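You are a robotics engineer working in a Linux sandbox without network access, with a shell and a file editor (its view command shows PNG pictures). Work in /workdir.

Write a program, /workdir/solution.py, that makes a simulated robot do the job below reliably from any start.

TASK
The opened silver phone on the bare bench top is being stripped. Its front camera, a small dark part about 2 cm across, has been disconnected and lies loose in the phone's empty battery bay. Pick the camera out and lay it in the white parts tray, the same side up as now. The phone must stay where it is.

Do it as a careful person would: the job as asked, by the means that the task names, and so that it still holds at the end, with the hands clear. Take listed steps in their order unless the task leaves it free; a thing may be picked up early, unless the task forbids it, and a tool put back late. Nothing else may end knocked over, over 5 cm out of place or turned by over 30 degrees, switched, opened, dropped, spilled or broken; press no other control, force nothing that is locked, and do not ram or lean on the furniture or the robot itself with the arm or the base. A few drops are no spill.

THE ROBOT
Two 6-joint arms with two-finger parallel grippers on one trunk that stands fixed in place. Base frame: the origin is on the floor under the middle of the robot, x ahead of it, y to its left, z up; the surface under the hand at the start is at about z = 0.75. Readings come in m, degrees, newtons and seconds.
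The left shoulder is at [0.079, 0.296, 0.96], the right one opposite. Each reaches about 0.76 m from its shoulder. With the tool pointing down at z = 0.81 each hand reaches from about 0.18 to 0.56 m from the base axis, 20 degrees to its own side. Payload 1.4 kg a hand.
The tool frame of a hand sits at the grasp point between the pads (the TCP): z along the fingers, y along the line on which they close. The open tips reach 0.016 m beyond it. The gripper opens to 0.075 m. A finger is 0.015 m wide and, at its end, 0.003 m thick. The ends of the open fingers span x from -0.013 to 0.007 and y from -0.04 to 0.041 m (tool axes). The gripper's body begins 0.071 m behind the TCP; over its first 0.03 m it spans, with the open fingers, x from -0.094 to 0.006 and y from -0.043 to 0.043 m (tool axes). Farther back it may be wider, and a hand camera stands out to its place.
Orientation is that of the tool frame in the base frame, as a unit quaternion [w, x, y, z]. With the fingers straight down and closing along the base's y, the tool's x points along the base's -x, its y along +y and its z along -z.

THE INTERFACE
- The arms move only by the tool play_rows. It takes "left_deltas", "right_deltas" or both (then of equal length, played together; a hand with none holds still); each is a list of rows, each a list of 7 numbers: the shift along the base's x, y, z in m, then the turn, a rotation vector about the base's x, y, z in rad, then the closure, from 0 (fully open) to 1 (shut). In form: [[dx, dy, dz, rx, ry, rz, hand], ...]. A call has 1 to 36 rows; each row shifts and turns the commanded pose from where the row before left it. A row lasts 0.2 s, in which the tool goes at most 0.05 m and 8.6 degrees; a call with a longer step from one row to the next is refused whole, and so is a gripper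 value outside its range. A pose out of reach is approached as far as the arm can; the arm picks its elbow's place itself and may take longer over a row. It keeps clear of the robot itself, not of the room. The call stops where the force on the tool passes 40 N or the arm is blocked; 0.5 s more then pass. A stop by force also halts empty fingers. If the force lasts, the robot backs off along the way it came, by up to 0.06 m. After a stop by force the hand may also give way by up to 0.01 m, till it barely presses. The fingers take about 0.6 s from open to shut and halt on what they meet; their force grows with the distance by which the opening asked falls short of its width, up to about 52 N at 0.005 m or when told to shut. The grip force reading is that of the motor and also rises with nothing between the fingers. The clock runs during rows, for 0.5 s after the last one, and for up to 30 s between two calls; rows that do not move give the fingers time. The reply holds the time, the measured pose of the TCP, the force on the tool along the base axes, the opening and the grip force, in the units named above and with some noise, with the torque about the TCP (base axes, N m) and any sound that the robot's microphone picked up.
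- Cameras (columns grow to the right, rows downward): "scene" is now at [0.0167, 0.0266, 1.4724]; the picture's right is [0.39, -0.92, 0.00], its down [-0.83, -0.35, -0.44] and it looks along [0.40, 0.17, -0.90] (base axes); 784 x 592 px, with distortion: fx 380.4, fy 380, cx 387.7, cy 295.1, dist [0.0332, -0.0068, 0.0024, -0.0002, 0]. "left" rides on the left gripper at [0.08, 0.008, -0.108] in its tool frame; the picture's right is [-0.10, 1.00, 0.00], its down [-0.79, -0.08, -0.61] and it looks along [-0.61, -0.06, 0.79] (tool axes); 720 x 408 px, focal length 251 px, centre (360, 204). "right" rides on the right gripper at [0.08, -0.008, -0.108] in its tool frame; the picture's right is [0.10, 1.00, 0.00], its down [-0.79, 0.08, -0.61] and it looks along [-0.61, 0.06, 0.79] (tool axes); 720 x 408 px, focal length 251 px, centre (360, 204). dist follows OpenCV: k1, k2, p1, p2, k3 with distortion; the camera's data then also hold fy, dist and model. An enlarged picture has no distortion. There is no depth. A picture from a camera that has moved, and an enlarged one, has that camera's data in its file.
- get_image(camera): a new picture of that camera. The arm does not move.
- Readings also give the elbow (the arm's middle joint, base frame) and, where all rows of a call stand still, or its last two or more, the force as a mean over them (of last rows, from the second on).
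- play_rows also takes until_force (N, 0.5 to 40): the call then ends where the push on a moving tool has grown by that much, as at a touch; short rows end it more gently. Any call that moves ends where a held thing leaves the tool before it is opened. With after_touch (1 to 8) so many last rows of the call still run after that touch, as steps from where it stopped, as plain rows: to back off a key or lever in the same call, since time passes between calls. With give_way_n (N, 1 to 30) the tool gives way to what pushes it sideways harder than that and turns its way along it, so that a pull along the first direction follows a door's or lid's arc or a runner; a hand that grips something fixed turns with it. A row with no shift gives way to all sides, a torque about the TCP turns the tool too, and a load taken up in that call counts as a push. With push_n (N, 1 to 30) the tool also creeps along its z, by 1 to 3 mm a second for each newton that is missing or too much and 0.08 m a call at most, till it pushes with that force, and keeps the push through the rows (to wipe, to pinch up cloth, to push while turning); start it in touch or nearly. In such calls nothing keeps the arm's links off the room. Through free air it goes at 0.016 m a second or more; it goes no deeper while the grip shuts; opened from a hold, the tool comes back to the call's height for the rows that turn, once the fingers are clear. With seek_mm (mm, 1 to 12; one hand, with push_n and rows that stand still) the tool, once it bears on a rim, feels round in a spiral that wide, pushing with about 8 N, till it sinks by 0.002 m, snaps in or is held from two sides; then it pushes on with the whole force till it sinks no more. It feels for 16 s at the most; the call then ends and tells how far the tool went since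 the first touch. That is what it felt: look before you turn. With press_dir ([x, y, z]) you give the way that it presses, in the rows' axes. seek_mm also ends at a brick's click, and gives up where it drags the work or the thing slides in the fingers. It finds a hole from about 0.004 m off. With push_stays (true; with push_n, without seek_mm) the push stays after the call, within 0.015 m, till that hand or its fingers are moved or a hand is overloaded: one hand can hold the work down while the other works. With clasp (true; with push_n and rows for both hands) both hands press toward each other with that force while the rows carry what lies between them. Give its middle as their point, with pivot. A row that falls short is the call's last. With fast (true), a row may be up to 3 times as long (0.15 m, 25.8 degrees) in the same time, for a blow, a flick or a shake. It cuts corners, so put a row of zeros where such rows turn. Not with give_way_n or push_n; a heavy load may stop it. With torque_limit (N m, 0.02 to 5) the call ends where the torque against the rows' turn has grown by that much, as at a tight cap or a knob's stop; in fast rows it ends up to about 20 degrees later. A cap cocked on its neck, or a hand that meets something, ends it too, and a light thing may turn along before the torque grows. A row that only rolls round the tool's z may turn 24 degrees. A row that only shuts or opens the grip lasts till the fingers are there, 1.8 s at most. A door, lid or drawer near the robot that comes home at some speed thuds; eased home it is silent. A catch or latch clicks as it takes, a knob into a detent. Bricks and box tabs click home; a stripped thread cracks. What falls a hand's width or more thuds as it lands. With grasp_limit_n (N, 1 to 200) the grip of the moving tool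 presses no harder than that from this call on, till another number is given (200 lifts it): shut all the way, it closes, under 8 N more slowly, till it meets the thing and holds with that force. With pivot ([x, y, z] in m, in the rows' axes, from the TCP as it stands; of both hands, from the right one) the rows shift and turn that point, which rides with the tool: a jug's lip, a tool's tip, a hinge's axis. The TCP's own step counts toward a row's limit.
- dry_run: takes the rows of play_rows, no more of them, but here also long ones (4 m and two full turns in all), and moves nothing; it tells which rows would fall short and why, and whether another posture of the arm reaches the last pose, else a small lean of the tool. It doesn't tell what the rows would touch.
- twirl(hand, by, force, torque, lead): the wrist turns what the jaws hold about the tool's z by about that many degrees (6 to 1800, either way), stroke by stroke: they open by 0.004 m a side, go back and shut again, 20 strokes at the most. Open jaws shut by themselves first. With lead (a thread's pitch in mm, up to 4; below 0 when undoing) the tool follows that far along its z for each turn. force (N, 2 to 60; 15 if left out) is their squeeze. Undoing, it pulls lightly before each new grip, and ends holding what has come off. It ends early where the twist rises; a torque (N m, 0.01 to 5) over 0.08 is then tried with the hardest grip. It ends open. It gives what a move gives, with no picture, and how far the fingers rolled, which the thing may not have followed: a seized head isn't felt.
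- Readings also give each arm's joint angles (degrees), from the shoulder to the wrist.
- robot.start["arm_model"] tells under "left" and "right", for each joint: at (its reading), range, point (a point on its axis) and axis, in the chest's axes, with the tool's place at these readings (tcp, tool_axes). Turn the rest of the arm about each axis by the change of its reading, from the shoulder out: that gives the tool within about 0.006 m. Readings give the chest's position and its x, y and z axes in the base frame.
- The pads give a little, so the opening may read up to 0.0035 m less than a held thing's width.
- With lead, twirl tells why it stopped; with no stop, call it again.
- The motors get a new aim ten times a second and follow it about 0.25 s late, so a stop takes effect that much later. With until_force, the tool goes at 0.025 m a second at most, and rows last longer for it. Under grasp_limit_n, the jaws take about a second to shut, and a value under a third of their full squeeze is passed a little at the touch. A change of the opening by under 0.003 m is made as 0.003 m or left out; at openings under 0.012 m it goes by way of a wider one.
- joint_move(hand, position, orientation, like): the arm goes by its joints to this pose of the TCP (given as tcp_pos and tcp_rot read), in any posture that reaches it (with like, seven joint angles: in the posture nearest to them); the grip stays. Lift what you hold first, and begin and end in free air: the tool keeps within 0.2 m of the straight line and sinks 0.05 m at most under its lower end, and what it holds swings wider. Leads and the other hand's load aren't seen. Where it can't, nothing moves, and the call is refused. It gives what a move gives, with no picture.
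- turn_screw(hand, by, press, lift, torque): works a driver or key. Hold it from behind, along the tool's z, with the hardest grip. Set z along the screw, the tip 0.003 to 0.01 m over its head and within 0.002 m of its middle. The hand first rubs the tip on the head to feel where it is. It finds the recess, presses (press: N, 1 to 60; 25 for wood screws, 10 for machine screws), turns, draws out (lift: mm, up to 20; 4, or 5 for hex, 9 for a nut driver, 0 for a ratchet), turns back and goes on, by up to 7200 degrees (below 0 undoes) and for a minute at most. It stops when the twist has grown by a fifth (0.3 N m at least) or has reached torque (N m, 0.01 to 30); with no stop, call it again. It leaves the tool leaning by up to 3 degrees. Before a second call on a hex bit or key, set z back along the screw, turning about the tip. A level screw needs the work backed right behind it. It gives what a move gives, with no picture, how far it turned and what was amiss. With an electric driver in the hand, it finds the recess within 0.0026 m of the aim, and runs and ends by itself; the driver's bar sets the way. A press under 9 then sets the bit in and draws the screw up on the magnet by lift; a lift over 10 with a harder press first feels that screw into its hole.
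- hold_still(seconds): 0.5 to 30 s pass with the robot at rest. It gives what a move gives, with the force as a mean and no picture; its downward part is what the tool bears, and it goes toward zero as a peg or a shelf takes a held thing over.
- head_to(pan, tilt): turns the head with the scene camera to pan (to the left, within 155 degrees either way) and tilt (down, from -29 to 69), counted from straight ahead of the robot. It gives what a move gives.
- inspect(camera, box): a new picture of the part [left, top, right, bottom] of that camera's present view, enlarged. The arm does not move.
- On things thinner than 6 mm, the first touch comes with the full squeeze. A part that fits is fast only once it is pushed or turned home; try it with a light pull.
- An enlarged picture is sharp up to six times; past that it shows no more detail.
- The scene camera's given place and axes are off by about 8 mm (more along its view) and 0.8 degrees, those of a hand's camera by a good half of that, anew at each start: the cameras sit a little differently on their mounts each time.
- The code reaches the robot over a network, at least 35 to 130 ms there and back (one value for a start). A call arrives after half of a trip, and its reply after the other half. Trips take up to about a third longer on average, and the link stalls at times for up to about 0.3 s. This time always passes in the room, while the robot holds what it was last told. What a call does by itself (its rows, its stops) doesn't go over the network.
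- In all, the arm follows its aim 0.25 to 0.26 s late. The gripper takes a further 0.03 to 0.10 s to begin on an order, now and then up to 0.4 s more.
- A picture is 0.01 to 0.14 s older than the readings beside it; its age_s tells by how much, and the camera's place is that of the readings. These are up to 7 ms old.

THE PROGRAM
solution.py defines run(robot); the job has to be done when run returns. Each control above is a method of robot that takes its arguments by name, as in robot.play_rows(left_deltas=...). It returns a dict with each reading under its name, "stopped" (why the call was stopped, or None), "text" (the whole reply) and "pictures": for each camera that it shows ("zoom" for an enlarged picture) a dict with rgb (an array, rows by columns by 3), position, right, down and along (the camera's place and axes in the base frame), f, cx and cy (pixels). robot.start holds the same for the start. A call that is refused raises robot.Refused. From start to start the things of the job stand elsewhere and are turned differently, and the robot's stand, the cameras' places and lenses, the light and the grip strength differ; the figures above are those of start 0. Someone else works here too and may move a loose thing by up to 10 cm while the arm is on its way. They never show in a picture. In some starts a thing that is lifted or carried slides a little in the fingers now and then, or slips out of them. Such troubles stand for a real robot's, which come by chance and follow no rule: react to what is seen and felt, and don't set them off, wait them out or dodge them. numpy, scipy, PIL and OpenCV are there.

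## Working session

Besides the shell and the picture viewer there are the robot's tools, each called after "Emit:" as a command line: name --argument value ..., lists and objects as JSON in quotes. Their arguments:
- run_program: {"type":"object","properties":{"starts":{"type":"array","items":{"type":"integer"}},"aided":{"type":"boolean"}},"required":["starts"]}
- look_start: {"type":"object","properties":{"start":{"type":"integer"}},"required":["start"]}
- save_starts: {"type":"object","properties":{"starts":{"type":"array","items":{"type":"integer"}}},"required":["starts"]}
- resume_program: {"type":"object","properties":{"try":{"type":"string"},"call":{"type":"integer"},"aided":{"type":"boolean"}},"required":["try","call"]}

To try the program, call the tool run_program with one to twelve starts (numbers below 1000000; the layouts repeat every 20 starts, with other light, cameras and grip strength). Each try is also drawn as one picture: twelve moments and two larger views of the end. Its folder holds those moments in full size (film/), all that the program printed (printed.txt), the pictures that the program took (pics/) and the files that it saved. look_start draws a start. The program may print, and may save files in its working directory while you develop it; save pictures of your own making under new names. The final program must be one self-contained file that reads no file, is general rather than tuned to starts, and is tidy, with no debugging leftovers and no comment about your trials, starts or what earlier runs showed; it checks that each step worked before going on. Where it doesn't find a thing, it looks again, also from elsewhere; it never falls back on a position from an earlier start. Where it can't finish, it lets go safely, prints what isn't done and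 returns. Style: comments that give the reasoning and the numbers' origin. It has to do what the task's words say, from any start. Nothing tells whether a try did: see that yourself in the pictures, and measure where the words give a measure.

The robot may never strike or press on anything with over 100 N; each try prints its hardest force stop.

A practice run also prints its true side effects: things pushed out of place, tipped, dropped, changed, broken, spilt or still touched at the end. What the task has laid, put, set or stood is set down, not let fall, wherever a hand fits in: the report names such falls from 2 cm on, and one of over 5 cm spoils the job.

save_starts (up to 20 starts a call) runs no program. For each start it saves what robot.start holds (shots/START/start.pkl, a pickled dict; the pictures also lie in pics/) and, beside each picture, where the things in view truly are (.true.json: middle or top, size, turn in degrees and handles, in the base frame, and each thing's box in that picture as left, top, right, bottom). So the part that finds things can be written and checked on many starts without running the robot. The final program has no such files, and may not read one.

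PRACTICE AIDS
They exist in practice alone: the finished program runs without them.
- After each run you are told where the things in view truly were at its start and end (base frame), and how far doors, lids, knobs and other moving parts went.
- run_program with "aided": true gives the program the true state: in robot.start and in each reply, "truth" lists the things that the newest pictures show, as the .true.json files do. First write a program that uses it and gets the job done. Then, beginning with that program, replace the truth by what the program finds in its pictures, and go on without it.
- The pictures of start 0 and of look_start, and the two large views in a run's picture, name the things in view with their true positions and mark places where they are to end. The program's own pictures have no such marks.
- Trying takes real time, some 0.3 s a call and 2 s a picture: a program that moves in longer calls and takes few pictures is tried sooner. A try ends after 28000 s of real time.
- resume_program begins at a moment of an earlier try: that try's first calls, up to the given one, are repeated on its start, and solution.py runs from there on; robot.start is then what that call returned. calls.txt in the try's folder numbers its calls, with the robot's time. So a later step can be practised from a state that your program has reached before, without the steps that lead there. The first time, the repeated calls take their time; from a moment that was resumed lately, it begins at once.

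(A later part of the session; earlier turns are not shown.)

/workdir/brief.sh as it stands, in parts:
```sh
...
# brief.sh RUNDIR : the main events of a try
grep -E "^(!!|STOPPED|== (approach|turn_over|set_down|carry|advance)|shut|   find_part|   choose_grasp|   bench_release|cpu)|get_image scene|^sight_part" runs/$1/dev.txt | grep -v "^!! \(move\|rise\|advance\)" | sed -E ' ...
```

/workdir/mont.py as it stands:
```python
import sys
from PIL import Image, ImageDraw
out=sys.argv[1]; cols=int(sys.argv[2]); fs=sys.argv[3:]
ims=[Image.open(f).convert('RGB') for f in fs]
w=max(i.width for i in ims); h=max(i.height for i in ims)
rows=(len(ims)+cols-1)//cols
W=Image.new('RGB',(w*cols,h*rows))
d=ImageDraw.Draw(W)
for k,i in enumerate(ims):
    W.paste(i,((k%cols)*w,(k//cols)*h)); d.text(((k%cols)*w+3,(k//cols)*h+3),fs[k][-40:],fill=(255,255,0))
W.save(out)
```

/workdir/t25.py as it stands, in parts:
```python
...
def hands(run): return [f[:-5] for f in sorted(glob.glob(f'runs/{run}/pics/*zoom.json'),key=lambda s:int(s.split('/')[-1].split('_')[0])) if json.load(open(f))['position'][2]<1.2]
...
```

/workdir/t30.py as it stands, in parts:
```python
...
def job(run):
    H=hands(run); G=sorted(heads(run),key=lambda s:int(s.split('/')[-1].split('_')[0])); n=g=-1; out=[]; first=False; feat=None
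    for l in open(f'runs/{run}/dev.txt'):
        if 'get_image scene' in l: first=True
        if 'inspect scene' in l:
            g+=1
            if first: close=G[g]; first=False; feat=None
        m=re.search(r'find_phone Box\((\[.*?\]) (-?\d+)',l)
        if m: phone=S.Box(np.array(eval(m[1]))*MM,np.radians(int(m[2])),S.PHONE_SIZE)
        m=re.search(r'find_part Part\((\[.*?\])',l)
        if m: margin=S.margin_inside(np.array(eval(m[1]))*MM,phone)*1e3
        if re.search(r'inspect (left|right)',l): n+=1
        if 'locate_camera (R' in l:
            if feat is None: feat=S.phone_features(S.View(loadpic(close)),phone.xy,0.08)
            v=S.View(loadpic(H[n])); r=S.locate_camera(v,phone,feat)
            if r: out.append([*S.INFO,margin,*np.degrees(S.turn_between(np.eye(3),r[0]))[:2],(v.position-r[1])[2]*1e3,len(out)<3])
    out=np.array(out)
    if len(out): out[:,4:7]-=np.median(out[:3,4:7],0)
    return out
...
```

Emit:
run_program --starts '[45,48,51,56]' --aided true

```text
start 45: the program ran to its end; ended at 726 s after 690 calls; force stops 0; side effects: phone was pushed out of place; picture: runs/054_start45/film.png
truly, at the start (base frame, m): front camera middle [0.476, 0.099, 0.753], turned -90.0 degrees; white parts tray top [0.394, -0.031, 0.753], turned 178.0 degrees; opened phone middle [0.48, 0.09, 0.753], turned -90.0 degrees; parts tray middle [0.394, -0.031, 0.757], turned 178.0 degrees; speaker module middle [0.43, 0.07, 0.753], turned -90.0 degrees; logic board middle [0.49, 0.082, 0.753], turned -90.0 degrees; rear camera middle [0.541, 0.07, 0.753], turned -90.0 degrees; tweezer arm middle [0.759, -0.136, 0.792], turned to 3.2 degrees (shut 0.0, open 3.0); fan rotor middle [0.597, 0.459, 1.156], turned to -0.2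 degrees (shut 0.0, open 360.0)
truly, at the end (base frame, m): front camera middle [0.329, 0.253, 0.752], turned 147.0 degrees; white parts tray top [0.391, -0.029, 0.753], turned 178.0 degrees; opened phone middle [0.479, 0.113, 0.753], turned -59.0 degrees; speaker module middle [0.446, 0.07, 0.753], turned -59.0 degrees; parts tray middle [0.391, -0.029, 0.757], turned 178.0 degrees; logic board middle [0.491, 0.11, 0.753], turned -59.0 degrees; fan dial middle [0.566, 0.531, 0.951], turned to 0.0 degrees (shut 0.0, open 120.0); fan rotor middle [0.597, 0.459, 1.156], turned to -0.2 degrees (shut 0.0, open 360.0); table fan middle [0.601, 0.524, 0.935], turned -90.0 degrees; tilting fan head middle [0.597, 0.489, 1.157], turned to -0.0 degrees (shut 0.0, open 30.0)
truly, parts that move: tweezer arm turns from 0 (shut) to 3 (open) degrees: 3.2 at the start, 3.2 to 3.2 on the way, 3.2 at the end; fan rotor turns from 0 (shut) to 360 (open) degrees: -0.2 at the start, -0.2 to -0.2 on the way, -0.2 at the end; fan dial turns from 0 (shut) to 120 (open) degrees: 0 at the start, 0 to 0 on the way, 0 at the end; tilting fan head turns from 0 (shut) to 30 (open) degrees: -0 at the start, -0 to -0 on the way, -0 at the end
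0 [-8, 11] z3 t0 y36 -> [] OK t0 82 ph 0.0
1 [-15, 4] z3 t0 y-10 -> [] OK t0 76 ph 0.0
(setup: the fingers did not close on the part)
2 [-125, -118] z6 t0 y-83 -> [] OK t0 5 ph 0.0
(setup: the fingers did not close on the part)
3 [-123, -105] z6 t0 y202 -> [] OK t0 5 ph 0.0
4 [-35, -29] z6 t176 y258 -> ['fingers did not close ', 'slip', 'part is not where it w', 'part is not where it w', 'part is not where it w', 'part is not where it w', 'slip', 'slip'] FAIL t0 305 ph 21.0

start 48: the program ran to its end; ended at 853 s after 870 calls; force stops 0; side effects: none; picture: runs/054_start48/film.png
truly, at the start (base frame, m): front camera middle [0.426, 0.149, 0.753], turned -90.0 degrees; white parts tray top [0.374, -0.109, 0.753], turned -84.0 degrees; opened phone middle [0.43, 0.14, 0.753], turned -90.0 degrees; parts tray middle [0.374, -0.109, 0.757], turned -84.0 degrees; speaker module middle [0.38, 0.12, 0.753], turned -90.0 degrees; logic board middle [0.44, 0.132, 0.753], turned -90.0 degrees; rear camera middle [0.491, 0.12, 0.753], turned -90.0 degrees; speaker module middle [0.649, 0.306, 0.8], turned -85.0 degrees; speaker module middle [0.662, 0.301, 0.793], turned -82.0 degrees; tweezer arm middle [0.709, -0.086, 0.792], turned to 3.2 degrees (shut 0.0, open 3.0); curved tweezers middle [0.719, -0.089, 0.787], turned -5.0 degrees; opened phone middle [0.697, 0.33, 0.8], turned -85.0 degrees; logic board middle [0.707, 0.322, 0.799], turned -85.0 degrees; opened phone middle [0.709, 0.327, 0.793], turned -82.0 degrees; mobile phone middle [0.71, 0.324, 0.786], turned -88.0 degrees; logic board middle [0.72, 0.321, 0.792], turned -82.0 degrees
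truly, at the end (base frame, m): front camera middle [0.391, -0.093, 0.756], turned 125.0 degrees; white parts tray top [0.378, -0.114, 0.753], turned -84.0 degrees; opened phone middle [0.433, 0.138, 0.753], turned -90.0 degrees; parts tray middle [0.378, -0.114, 0.757], turned -84.0 degrees; speaker module middle [0.382, 0.119, 0.753], turned -90.0 degrees; logic board middle [0.442, 0.13, 0.753], turned -90.0 degrees; rear camera middle [0.494, 0.118, 0.753], turned -90.0 degrees; fan rotor middle [0.547, 0.509, 1.156], turned to -0.2 degrees (shut 0.0, open 360.0); speaker module middle [0.649, 0.306, 0.8], turned -85.0 degrees; table fan middle [0.551, 0.574, 0.935], turned -90.0 degrees; tilting fan head middle [0.547, 0.539, 1.157], turned to -0.0 degrees (shut 0.0, open 30.0)
truly, parts that move: tweezer arm turns from 0 (shut) to 3 (open) degrees: 3.2 at the start, 3.2 to 3.2 on the way, 3.2 at the end; fan rotor turns from 0 (shut) to 360 (open) degrees: -0.2 at the start, -0.2 to -0.2 on the way, -0.2 at the end; tilting fan head turns from 0 (shut) to 30 (open) degrees: -0 at the start, -0 to -0 on the way, -0 at the end; cross screwdriver swivel turns from 0 (shut) to 360 (open) degrees: -1.6 at the start, -1.6 to -1.6 on the way, -1.6 at the end; flat screwdriver swivel turns from 0 (shut) to 360 (open) degrees: 0 at the start, 0 to 0 on the way, 0 at the end; fan dial turns from 0 (shut) to 120 (open) degrees: 0 at the start, 0 to 0 on the way, 0 at the end; brass-capped screwdriver swivel turns from 0 (shut) to 360 (open) degrees: -0.2 at the start, -0.2 to -0.2 on the way, -0.2 at the end
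0 [-7, 43] z2 t0 y-22 -> [] OK t0 80 ph 0.0
1 [-37, -159] z2 t0 y-8 -> [] OK t0 85 ph 0.0
2 [4, 1] z3 t180 y69 -> [] OK t0 269 ph 4.0
3 [-4, -15] z7 t0 y-18 -> [] OK t0 75 ph 0.0
4 [0, 9] z3 t0 y-32 -> [] OK t0 82 ph 0.0

start 51: the program ran to its end; ended at 519 s after 526 calls; force stops 0; side effects: none; picture: runs/054_start51/film.png
truly, at the start (base frame, m): front camera middle [0.476, 0.149, 0.753], turned -90.0 degrees; white parts tray top [0.456, -0.03, 0.753], turned -117.0 degrees; opened phone middle [0.48, 0.14, 0.753], turned -90.0 degrees; speaker module middle [0.43, 0.12, 0.753], turned -90.0 degrees; logic board middle [0.49, 0.132, 0.753], turned -90.0 degrees; parts tray middle [0.456, -0.03, 0.757], turned -117.0 degrees; rear camera middle [0.541, 0.12, 0.753], turned -90.0 degrees; opened phone middle [0.747, 0.33, 0.8], turned -85.0 degrees; fan rotor middle [0.597, 0.509, 1.156], turned to -0.2 degrees (shut 0.0, open 360.0)
truly, at the end (base frame, m): front camera middle [0.473, -0.032, 0.756], turned 48.0 degrees; white parts tray top [0.456, -0.031, 0.753], turned -117.0 degrees; opened phone middle [0.48, 0.14, 0.753], turned -90.0 degrees; phone screw middle [0.417, 0.129, 0.753], turned -90.0 degrees; speaker module middle [0.43, 0.12, 0.753], turned -90.0 degrees; phone screw middle [0.448, 0.127, 0.753], turned -90.0 degrees; phone screw middle [0.441, 0.112, 0.753], turned -90.0 degrees; logic board middle [0.489, 0.132, 0.753], turned -90.0 degrees; phone screw middle [0.51, 0.112, 0.753], turned -90.0 degrees; rear camera middle [0.541, 0.12, 0.753], turned -90.0 degrees; parts tray middle [0.456, -0.031, 0.757], turned -117.0 degrees; table fan middle [0.601, 0.574, 0.935], turned -90.0 degrees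; fan rotor middle [0.597, 0.509, 1.156], turned to -0.2 degrees (shut 0.0, open 360.0); speaker module middle [0.699, 0.306, 0.8], turned -85.0 degrees
truly, parts that move: fan rotor turns from 0 (shut) to 360 (open) degrees: -0.2 at the start, -0.2 to -0.2 on the way, -0.2 at the end; tweezer arm turns from 0 (shut) to 3 (open) degrees: 3.2 at the start, 3.2 to 3.2 on the way, 3.2 at the end; right folding leg turns from 0 (shut) to 102 (open) degrees: 0.1 at the start, 0.1 to 0.1 on the way, 0.1 at the end; fan dial turns from 0 (shut) to 120 (open) degrees: 0 at the start, 0 to 0 on the way, 0 at the end
0 [22, -40] z6 t28 y173 -> ['part is not where it w', 'fingers did not come d'] OK t0 211 ph 0.0
(setup: the part is out of reach)
1 [-8, -168] z6 t0 y227 -> [] OK t0 5 ph 0.0
(setup: the part is out of reach)
2 [-8, -168] z6 t0 y227 -> [] OK t0 5 ph 0.0
3 [5, -85] z2 t0 y209 -> [] OK t0 83 ph 0.0
4 [-15, 9] z3 t0 y231 -> [] OK t0 75 ph 0.0

start 56: the program ran to its end; ended at 510 s after 495 calls; force stops 0; side effects: none; picture: runs/054_start56/film.png
truly, at the start (base frame, m): front camera middle [0.426, 0.149, 0.753], turned -90.0 degrees; white parts tray top [0.376, -0.139, 0.753], turned -89.0 degrees; opened phone middle [0.43, 0.14, 0.753], turned -90.0 degrees; parts tray middle [0.376, -0.139, 0.757], turned -89.0 degrees; fan dial middle [0.516, 0.581, 0.951], turned to 0.0 degrees (shut 0.0, open 120.0); fan rotor middle [0.547, 0.509, 1.156], turned to -0.2 degrees (shut 0.0, open 360.0); tilting fan head middle [0.547, 0.539, 1.157], turned to -0.0 degrees (shut 0.0, open 30.0); tweezer arm middle [0.709, -0.086, 0.792], turned to 3.2 degrees (shut 0.0, open 3.0); curved tweezers middle [0.719, -0.089, 0.787], turned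 -5.0 degrees; speaker module middle [0.38, 0.12, 0.753], turned -90.0 degrees; logic board middle [0.44, 0.132, 0.753], turned -90.0 degrees; rear camera middle [0.491, 0.12, 0.753], turned -90.0 degrees; table fan middle [0.551, 0.574, 0.935], turned -90.0 degrees; cross screwdriver swivel middle [0.829, -0.168, 0.822], turned to -1.6 degrees (shut 0.0, open 360.0)
truly, at the end (base frame, m): front camera middle [0.38, -0.136, 0.756], turned 125.0 degrees; white parts tray top [0.375, -0.14, 0.753], turned -89.0 degrees; opened phone middle [0.431, 0.14, 0.753], turned -90.0 degrees; parts tray middle [0.375, -0.14, 0.757], turned -89.0 degrees; speaker module middle [0.38, 0.12, 0.753], turned -90.0 degrees; logic board middle [0.44, 0.131, 0.753], turned -90.0 degrees; fan rotor middle [0.547, 0.509, 1.156], turned to -0.2 degrees (shut 0.0, open 360.0); table fan middle [0.551, 0.574, 0.935], turned -90.0 degrees; speaker module middle [0.649, 0.306, 0.8], turned -85.0 degrees; tilting fan head middle [0.547, 0.539, 1.157], turned to -0.0 degrees (shut 0.0, open 30.0)
truly, parts that move: fan dial turns from 0 (shut) to 120 (open) degrees: 0 at the start, 0 to 0 on the way, 0 at the end; fan rotor turns from 0 (shut) to 360 (open) degrees: -0.2 at the start, -0.2 to -0.2 on the way, -0.2 at the end; tilting fan head turns from 0 (shut) to 30 (open) degrees: -0 at the start, -0 to -0 on the way, -0 at the end; tweezer arm turns from 0 (shut) to 3 (open) degrees: 3.2 at the start, 3.2 to 3.2 on the way, 3.2 at the end; cross screwdriver swivel turns from 0 (shut) to 360 (open) degrees: -1.6 at the start, -1.6 to -1.6 on the way, -1.6 at the end
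0 [-27, -151] z2 t0 y-66 -> [] OK t0 83 ph 0.0
1 [22, 54] z2 t0 y100 -> [] OK t0 86 ph 0.0
(setup: the part is not where it was)
2 [-47, -282] z6 t0 y-53 -> [] OK t0 5 ph 0.0
(setup: the part is not where it was)
3 [-47, -282] z6 t0 y-53 -> [] OK t0 5 ph 0.0
4 [-35, -1] z3 t0 y-15 -> [] OK t0 76 ph 1.0
```

```bash
cd /workdir && awk '/=== DROP 4/{f=1} f' runs/054_start45/dev.txt | grep -E "^(!! (pick|advance|turn)|STOPPED|shut|   find_part P|   choose_grasp)|get_image scene|^sight_part|^touch" | sed -E 's/ s tray.*//; s/offset.*//; s/get_image scene//' | awk '/^sight_part/{ if ($0 ~ /, -?[01]\.[0-9]\] yaw/) print; next} {print}' | cut -c1-130 | head -60
```

```text
  #387  camera [445.0, 63.0, 756.0] 168 t176  phone [480.0, 92.0, 753.0] -90 t0
   find_part Part([441.6, 61.1] 78 2)
   choose_grasp Grasp(left -57 6 g135)
   choose_grasp room inf floor 5 edge
touch_down tip [442.1, 55.8, 757.0] open 28.6 grip 0.0
sight_part tip-spot [1.2, 0.6, 0.0] yaw -55 
shut tip [441.4, 56.9, 757.8] open 0.0 grip 38.3
!! pick Setback('the fingers did not close on the part')
!! advance Setback('the fingers did not close on the part')
  #429  camera [460.0, 73.0, 756.0] -178 t177  phone [493.0, 101.0, 753.0] -89 t0
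   find_part Part([456.6, 71.8] 90 2)
   choose_grasp Grasp(left -120 6 g-150)
   choose_grasp room inf floor 5 edge
touch_down tip [460.7, 58.5, 757.9] open 25.9 grip 0.1
sight_part tip-spot [1.4, -0.5, 0.0] yaw -118 
STOPPED stopped in row 2 (left hand): the held thing left the tool; the commanded pose is now the measured one
!! pick Setback('the left arm: stopped in row 2 (left hand): the held thing left the tool; the commanded pose is now the measured 
!! advance Setback('the left arm: stopped in row 2 (left hand): the held thing left the tool; the commanded pose is now the measur
  #470  camera [463.0, 80.0, 757.0] -123 t171  phone [479.0, 117.0, 753.0] -63 t0
   find_part Part([456.0, 78.8] 146 2)
   choose_grasp Grasp(left -124 6 g-90)
   choose_grasp room inf floor 5 edge
!! pick Setback('the part is not where it was')
!! advance Setback('the part is not where it was')
  #478  camera [463.0, 80.0, 757.0] -123 t171  phone [479.0, 117.0, 753.0] -63 t0
   find_part Part([456.1, 79.0] 146 2)
   choose_grasp Grasp(left 11 6 g135)
   choose_grasp room inf floor 5 edge
touch_down tip [457.2, 69.2, 755.2] open 29.0 grip 0.1
!! pick Setback('the part is not where it was')
!! advance Setback('the part is not where it was')
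  #519  camera [463.0, 80.0, 757.0] -123 t171  phone [479.0, 117.0, 753.0] -63 t0
   find_part Part([456.0, 78.9] 146 2)
   choose_grasp Grasp(left -94 6 g-120)
   choose_grasp room inf floor 5 edge
!! pick Setback('the part is not where it was')
!! advance Setback('the part is not where it was')
  #527  camera [463.0, 80.0, 757.0] -123 t171  phone [479.0, 117.0, 753.0] -63 t0
   find_part Part([456.0, 78.9] 146 2)
   choose_grasp Grasp(left 86 6 g60)
   choose_grasp room inf floor 5 edge
!! pick Setback('the part is not where it was')
!! advance Setback('the part is not where it was')
  #535  camera [463.0, 80.0, 757.0] -123 t171  phone [479.0, 117.0, 753.0] -63 t0
   find_part Part([456.1, 78.9] 146 2)
   choose_grasp Grasp(left -34 6 g-180)
   choose_grasp room inf floor 5 edge
touch_down tip [459.2, 69.7, 756.5] open 25.0 grip 0.1
sight_part tip-spot [0.9, -0.2, 0.0] yaw -34 
shut tip [458.2, 68.7, 756.5] open 17.0 grip 14.8
STOPPED stopped in row 1 (left hand): the held thing left the tool; the commanded pose is now the measured one
!! pick Setback('the left arm: stopped in row 1 (left hand): the held thing left the tool; the commanded pose is now the measured 
!! advance Setback('the left arm: stopped in row 1 (left hand): the held thing left the tool; the commanded pose is now the measur
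  #583  camera [464.0, 77.0, 757.0] -124 t175  phone [480.0, 118.0, 753.0] -62 t0
   find_part Part([456.9, 75.5] 152 2)
   choose_grasp Grasp(left 62 6 g90)
   choose_grasp room inf floor 5 edge
touch_down tip [459.6, 64.5, 759.0] open 25.0 grip 0.0
sight_part tip-spot [1.4, -0.0, 0.0] yaw 56 
shut tip [458.9, 64.4, 758.5] open 16.3 grip 10.3
```

```bash
cd /workdir && for r in 054_start45 054_start56; do awk '/=== DROP 1/{f=1} /=== DROP 3/{exit} f' runs/$r/dev.txt | grep -B14 "!! pick" | grep -v "^   move" | sed -E 's/ +phone .*//; s/ s tray.*//' | cut -c1-120; grep -A1 "choose_grasp Grasp" runs/$r/dev.txt | sed -n '13,18p'; done
```

```text
touch_down tip [390.7, -39.3, 757.1] open 17.6 grip 0.0
  #277 inspect left camera [391.0, -22.0, 756.0] -135 t0
   fit_part 0 Found([390.5, -37.7] -44 0.82)
sight_part tip-spot [1.3, -1.0, 0.0] yaw -44 offset [6.8, -4.5, 1.7]
== straddle 0.7571
shut tip [391.0, -39.3, 756.9] open 0.0 grip 0.0
open_to tip [390.7, -39.1, 757.1] open 17.9 grip 0.1
!! pick Setback('the fingers did not close on the part')
--
touch_down tip [351.3, -48.3, 757.5] open 17.9 grip 0.0
  #323 inspect left camera [355.0, -26.0, 756.0] -173 t0
   fit_part 0 Found([352.2, -46.9] -80 0.85)
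sight_part tip-spot [1.3, -1.1, 0.0] yaw -80 offset [6.8, -4.5, 4.1]
== straddle 0.7575
shut tip [351.3, -48.1, 756.9] open 0.0 grip 0.1
open_to tip [351.6, -47.5, 757.2] open 17.9 grip 0.0
!! pick Setback('the fingers did not close on the part')
   choose_grasp Grasp(left -44 6 g0)
   choose_grasp room 32.2 floor 3 cube
--
   choose_grasp Grasp(left -82 6 g0)
   choose_grasp room 4.3 floor 3 cube
--
sight_part tip-spot [-9.7, 2.2, 8.0] yaw -72 offset [9.5, -4.7, 4.7]
touch_down tip [387.5, -153.5, 767.4] open 17.2 grip 0.0
  #319 inspect left camera [384.0, -142.0, 756.0] -143 t0
   fit_part 0 Found([397.7, -146.4] -86 0.41)
!! sight_part Setback('the part is not where it was')
!! straddle Setback('the part is not where it was')
!! pick Setback('the part is not where it was')
--
  #353 inspect left camera [383.0, -142.0, 756.0] -143 t0
   locate_camera None
   fit_part 0 Found([391.6, -154.6] -76 0.54)
!! sight_part Setback('the part is not where it was')
!! straddle Setback('the part is not where it was')
!! pick Setback('the part is not where it was')
   choose_grasp Grasp(left -52 27 g0)
   choose_grasp room 29.0 floor 3 cube
--
   choose_grasp Grasp(left -52 27 g0)
   choose_grasp room 28.9 floor 3 cube
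--
```

```bash
cd /workdir && cat > pic_of.py <<'E'
import sys,re
from t25 import hands
run=sys.argv[1]; H=hands(run); n=-1; M={}
for l in open(f'runs/{run}/dev.txt'):
    m=re.search(r'#(\d+) inspect (left|right)',l)
    if m: n+=1; M[int(m[1])]=H[n]+'.png'
print(' '.join(M[min(M,key=lambda k:abs(k-int(a)))] for a in sys.argv[2:]))
E
python3 mont.py pics/m.png 2 $(python3 pic_of.py 054_start45 277 323 416 466) $(python3 pic_of.py 054_start56 319 353); grep -n "find_fingertips" runs/054_start45/dev.txt; awk '/#387 get/{f=1} /#470 get/{exit} f' runs/054_start45/dev.txt | grep -B9 -A3 "^shut\|^STOPPED" | sed -E 's/ s tray.*//' | cut -c1-125
```

```text
17:   find_fingertips [7.3, 1.1, 18.3]
   move l tip [442.7, 56.4, 756.9] lead [2.2, -4.7, 9.3] open 28.6 Fz 4.0 Fxy 4.3 t 388.6
   move l tip [442.7, 56.3, 756.7] lead [2.7, -4.8, 11.1] open 28.6 Fz 3.6 Fxy 8.1 t 389.4
   move l tip [442.4, 56.2, 756.4] lead [2.8, -5.1, 12.8] open 28.6 Fz 5.1 Fxy 4.2 t 390.1
   move l tip [442.1, 55.8, 757.0] lead [2.4, -5.5, 7.5] open 28.6 Fz 2.3 Fxy 5.4 t 390.9
touch_down tip [442.1, 55.8, 757.0] open 28.6 grip 0.0
  #415 inspect left camera [445.0, 63.0, 756.0] 167 t176  phone [480.0, 92.0, 753.0] -90 t0
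   fit_part 2 Found([445.6, 56.3] 80 0.51)
sight_part tip-spot [1.2, 0.6, 0.0] yaw -55 offset [6.7, -8.3, 2.5]
== straddle 0.7570
shut tip [441.4, 56.9, 757.8] open 0.0 grip 38.3
open_to tip [440.0, 57.5, 757.4] open 29.0 grip 0.1
!! pick Setback('the fingers did not close on the part')
!! advance Setback('the fingers did not close on the part')
--
   move l tip [461.2, 58.6, 758.0] lead [2.2, -1.6, 7.0] open 25.9 Fz 2.7 Fxy 2.0 t 432.7
   move l tip [460.8, 58.6, 757.6] lead [1.9, -1.7, 8.6] open 25.9 Fz 2.8 Fxy 4.6 t 433.5
   move l tip [461.2, 58.9, 757.4] lead [2.1, -1.3, 10.4] open 25.9 Fz 4.0 Fxy 2.2 t 434.2
   move l tip [460.7, 58.5, 757.9] lead [1.6, -1.8, 4.9] open 25.9 Fz 2.4 Fxy 8.0 t 435.0
touch_down tip [460.7, 58.5, 757.9] open 25.9 grip 0.1
  #455 inspect left camera [460.0, 73.0, 756.0] -178 t177  phone [493.0, 101.0, 753.0] -89 t0
   fit_part 2 Found([462.3, 62.2] 92 0.43)
sight_part tip-spot [1.4, -0.5, 0.0] yaw -118 offset [6.7, -8.3, 2.0]
== straddle 0.7579
STOPPED stopped in row 2 (left hand): the held thing left the tool; the commanded pose is now the measured one
!! shut Setback('the left arm: stopped in row 2 (left hand): the held thing left the tool; the commanded pose is now the meas
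!! pick Setback('the left arm: stopped in row 2 (left hand): the held thing left the tool; the commanded pose is now the meas
!! advance Setback('the left arm: stopped in row 2 (left hand): the held thing left the tool; the commanded pose is now the m
```

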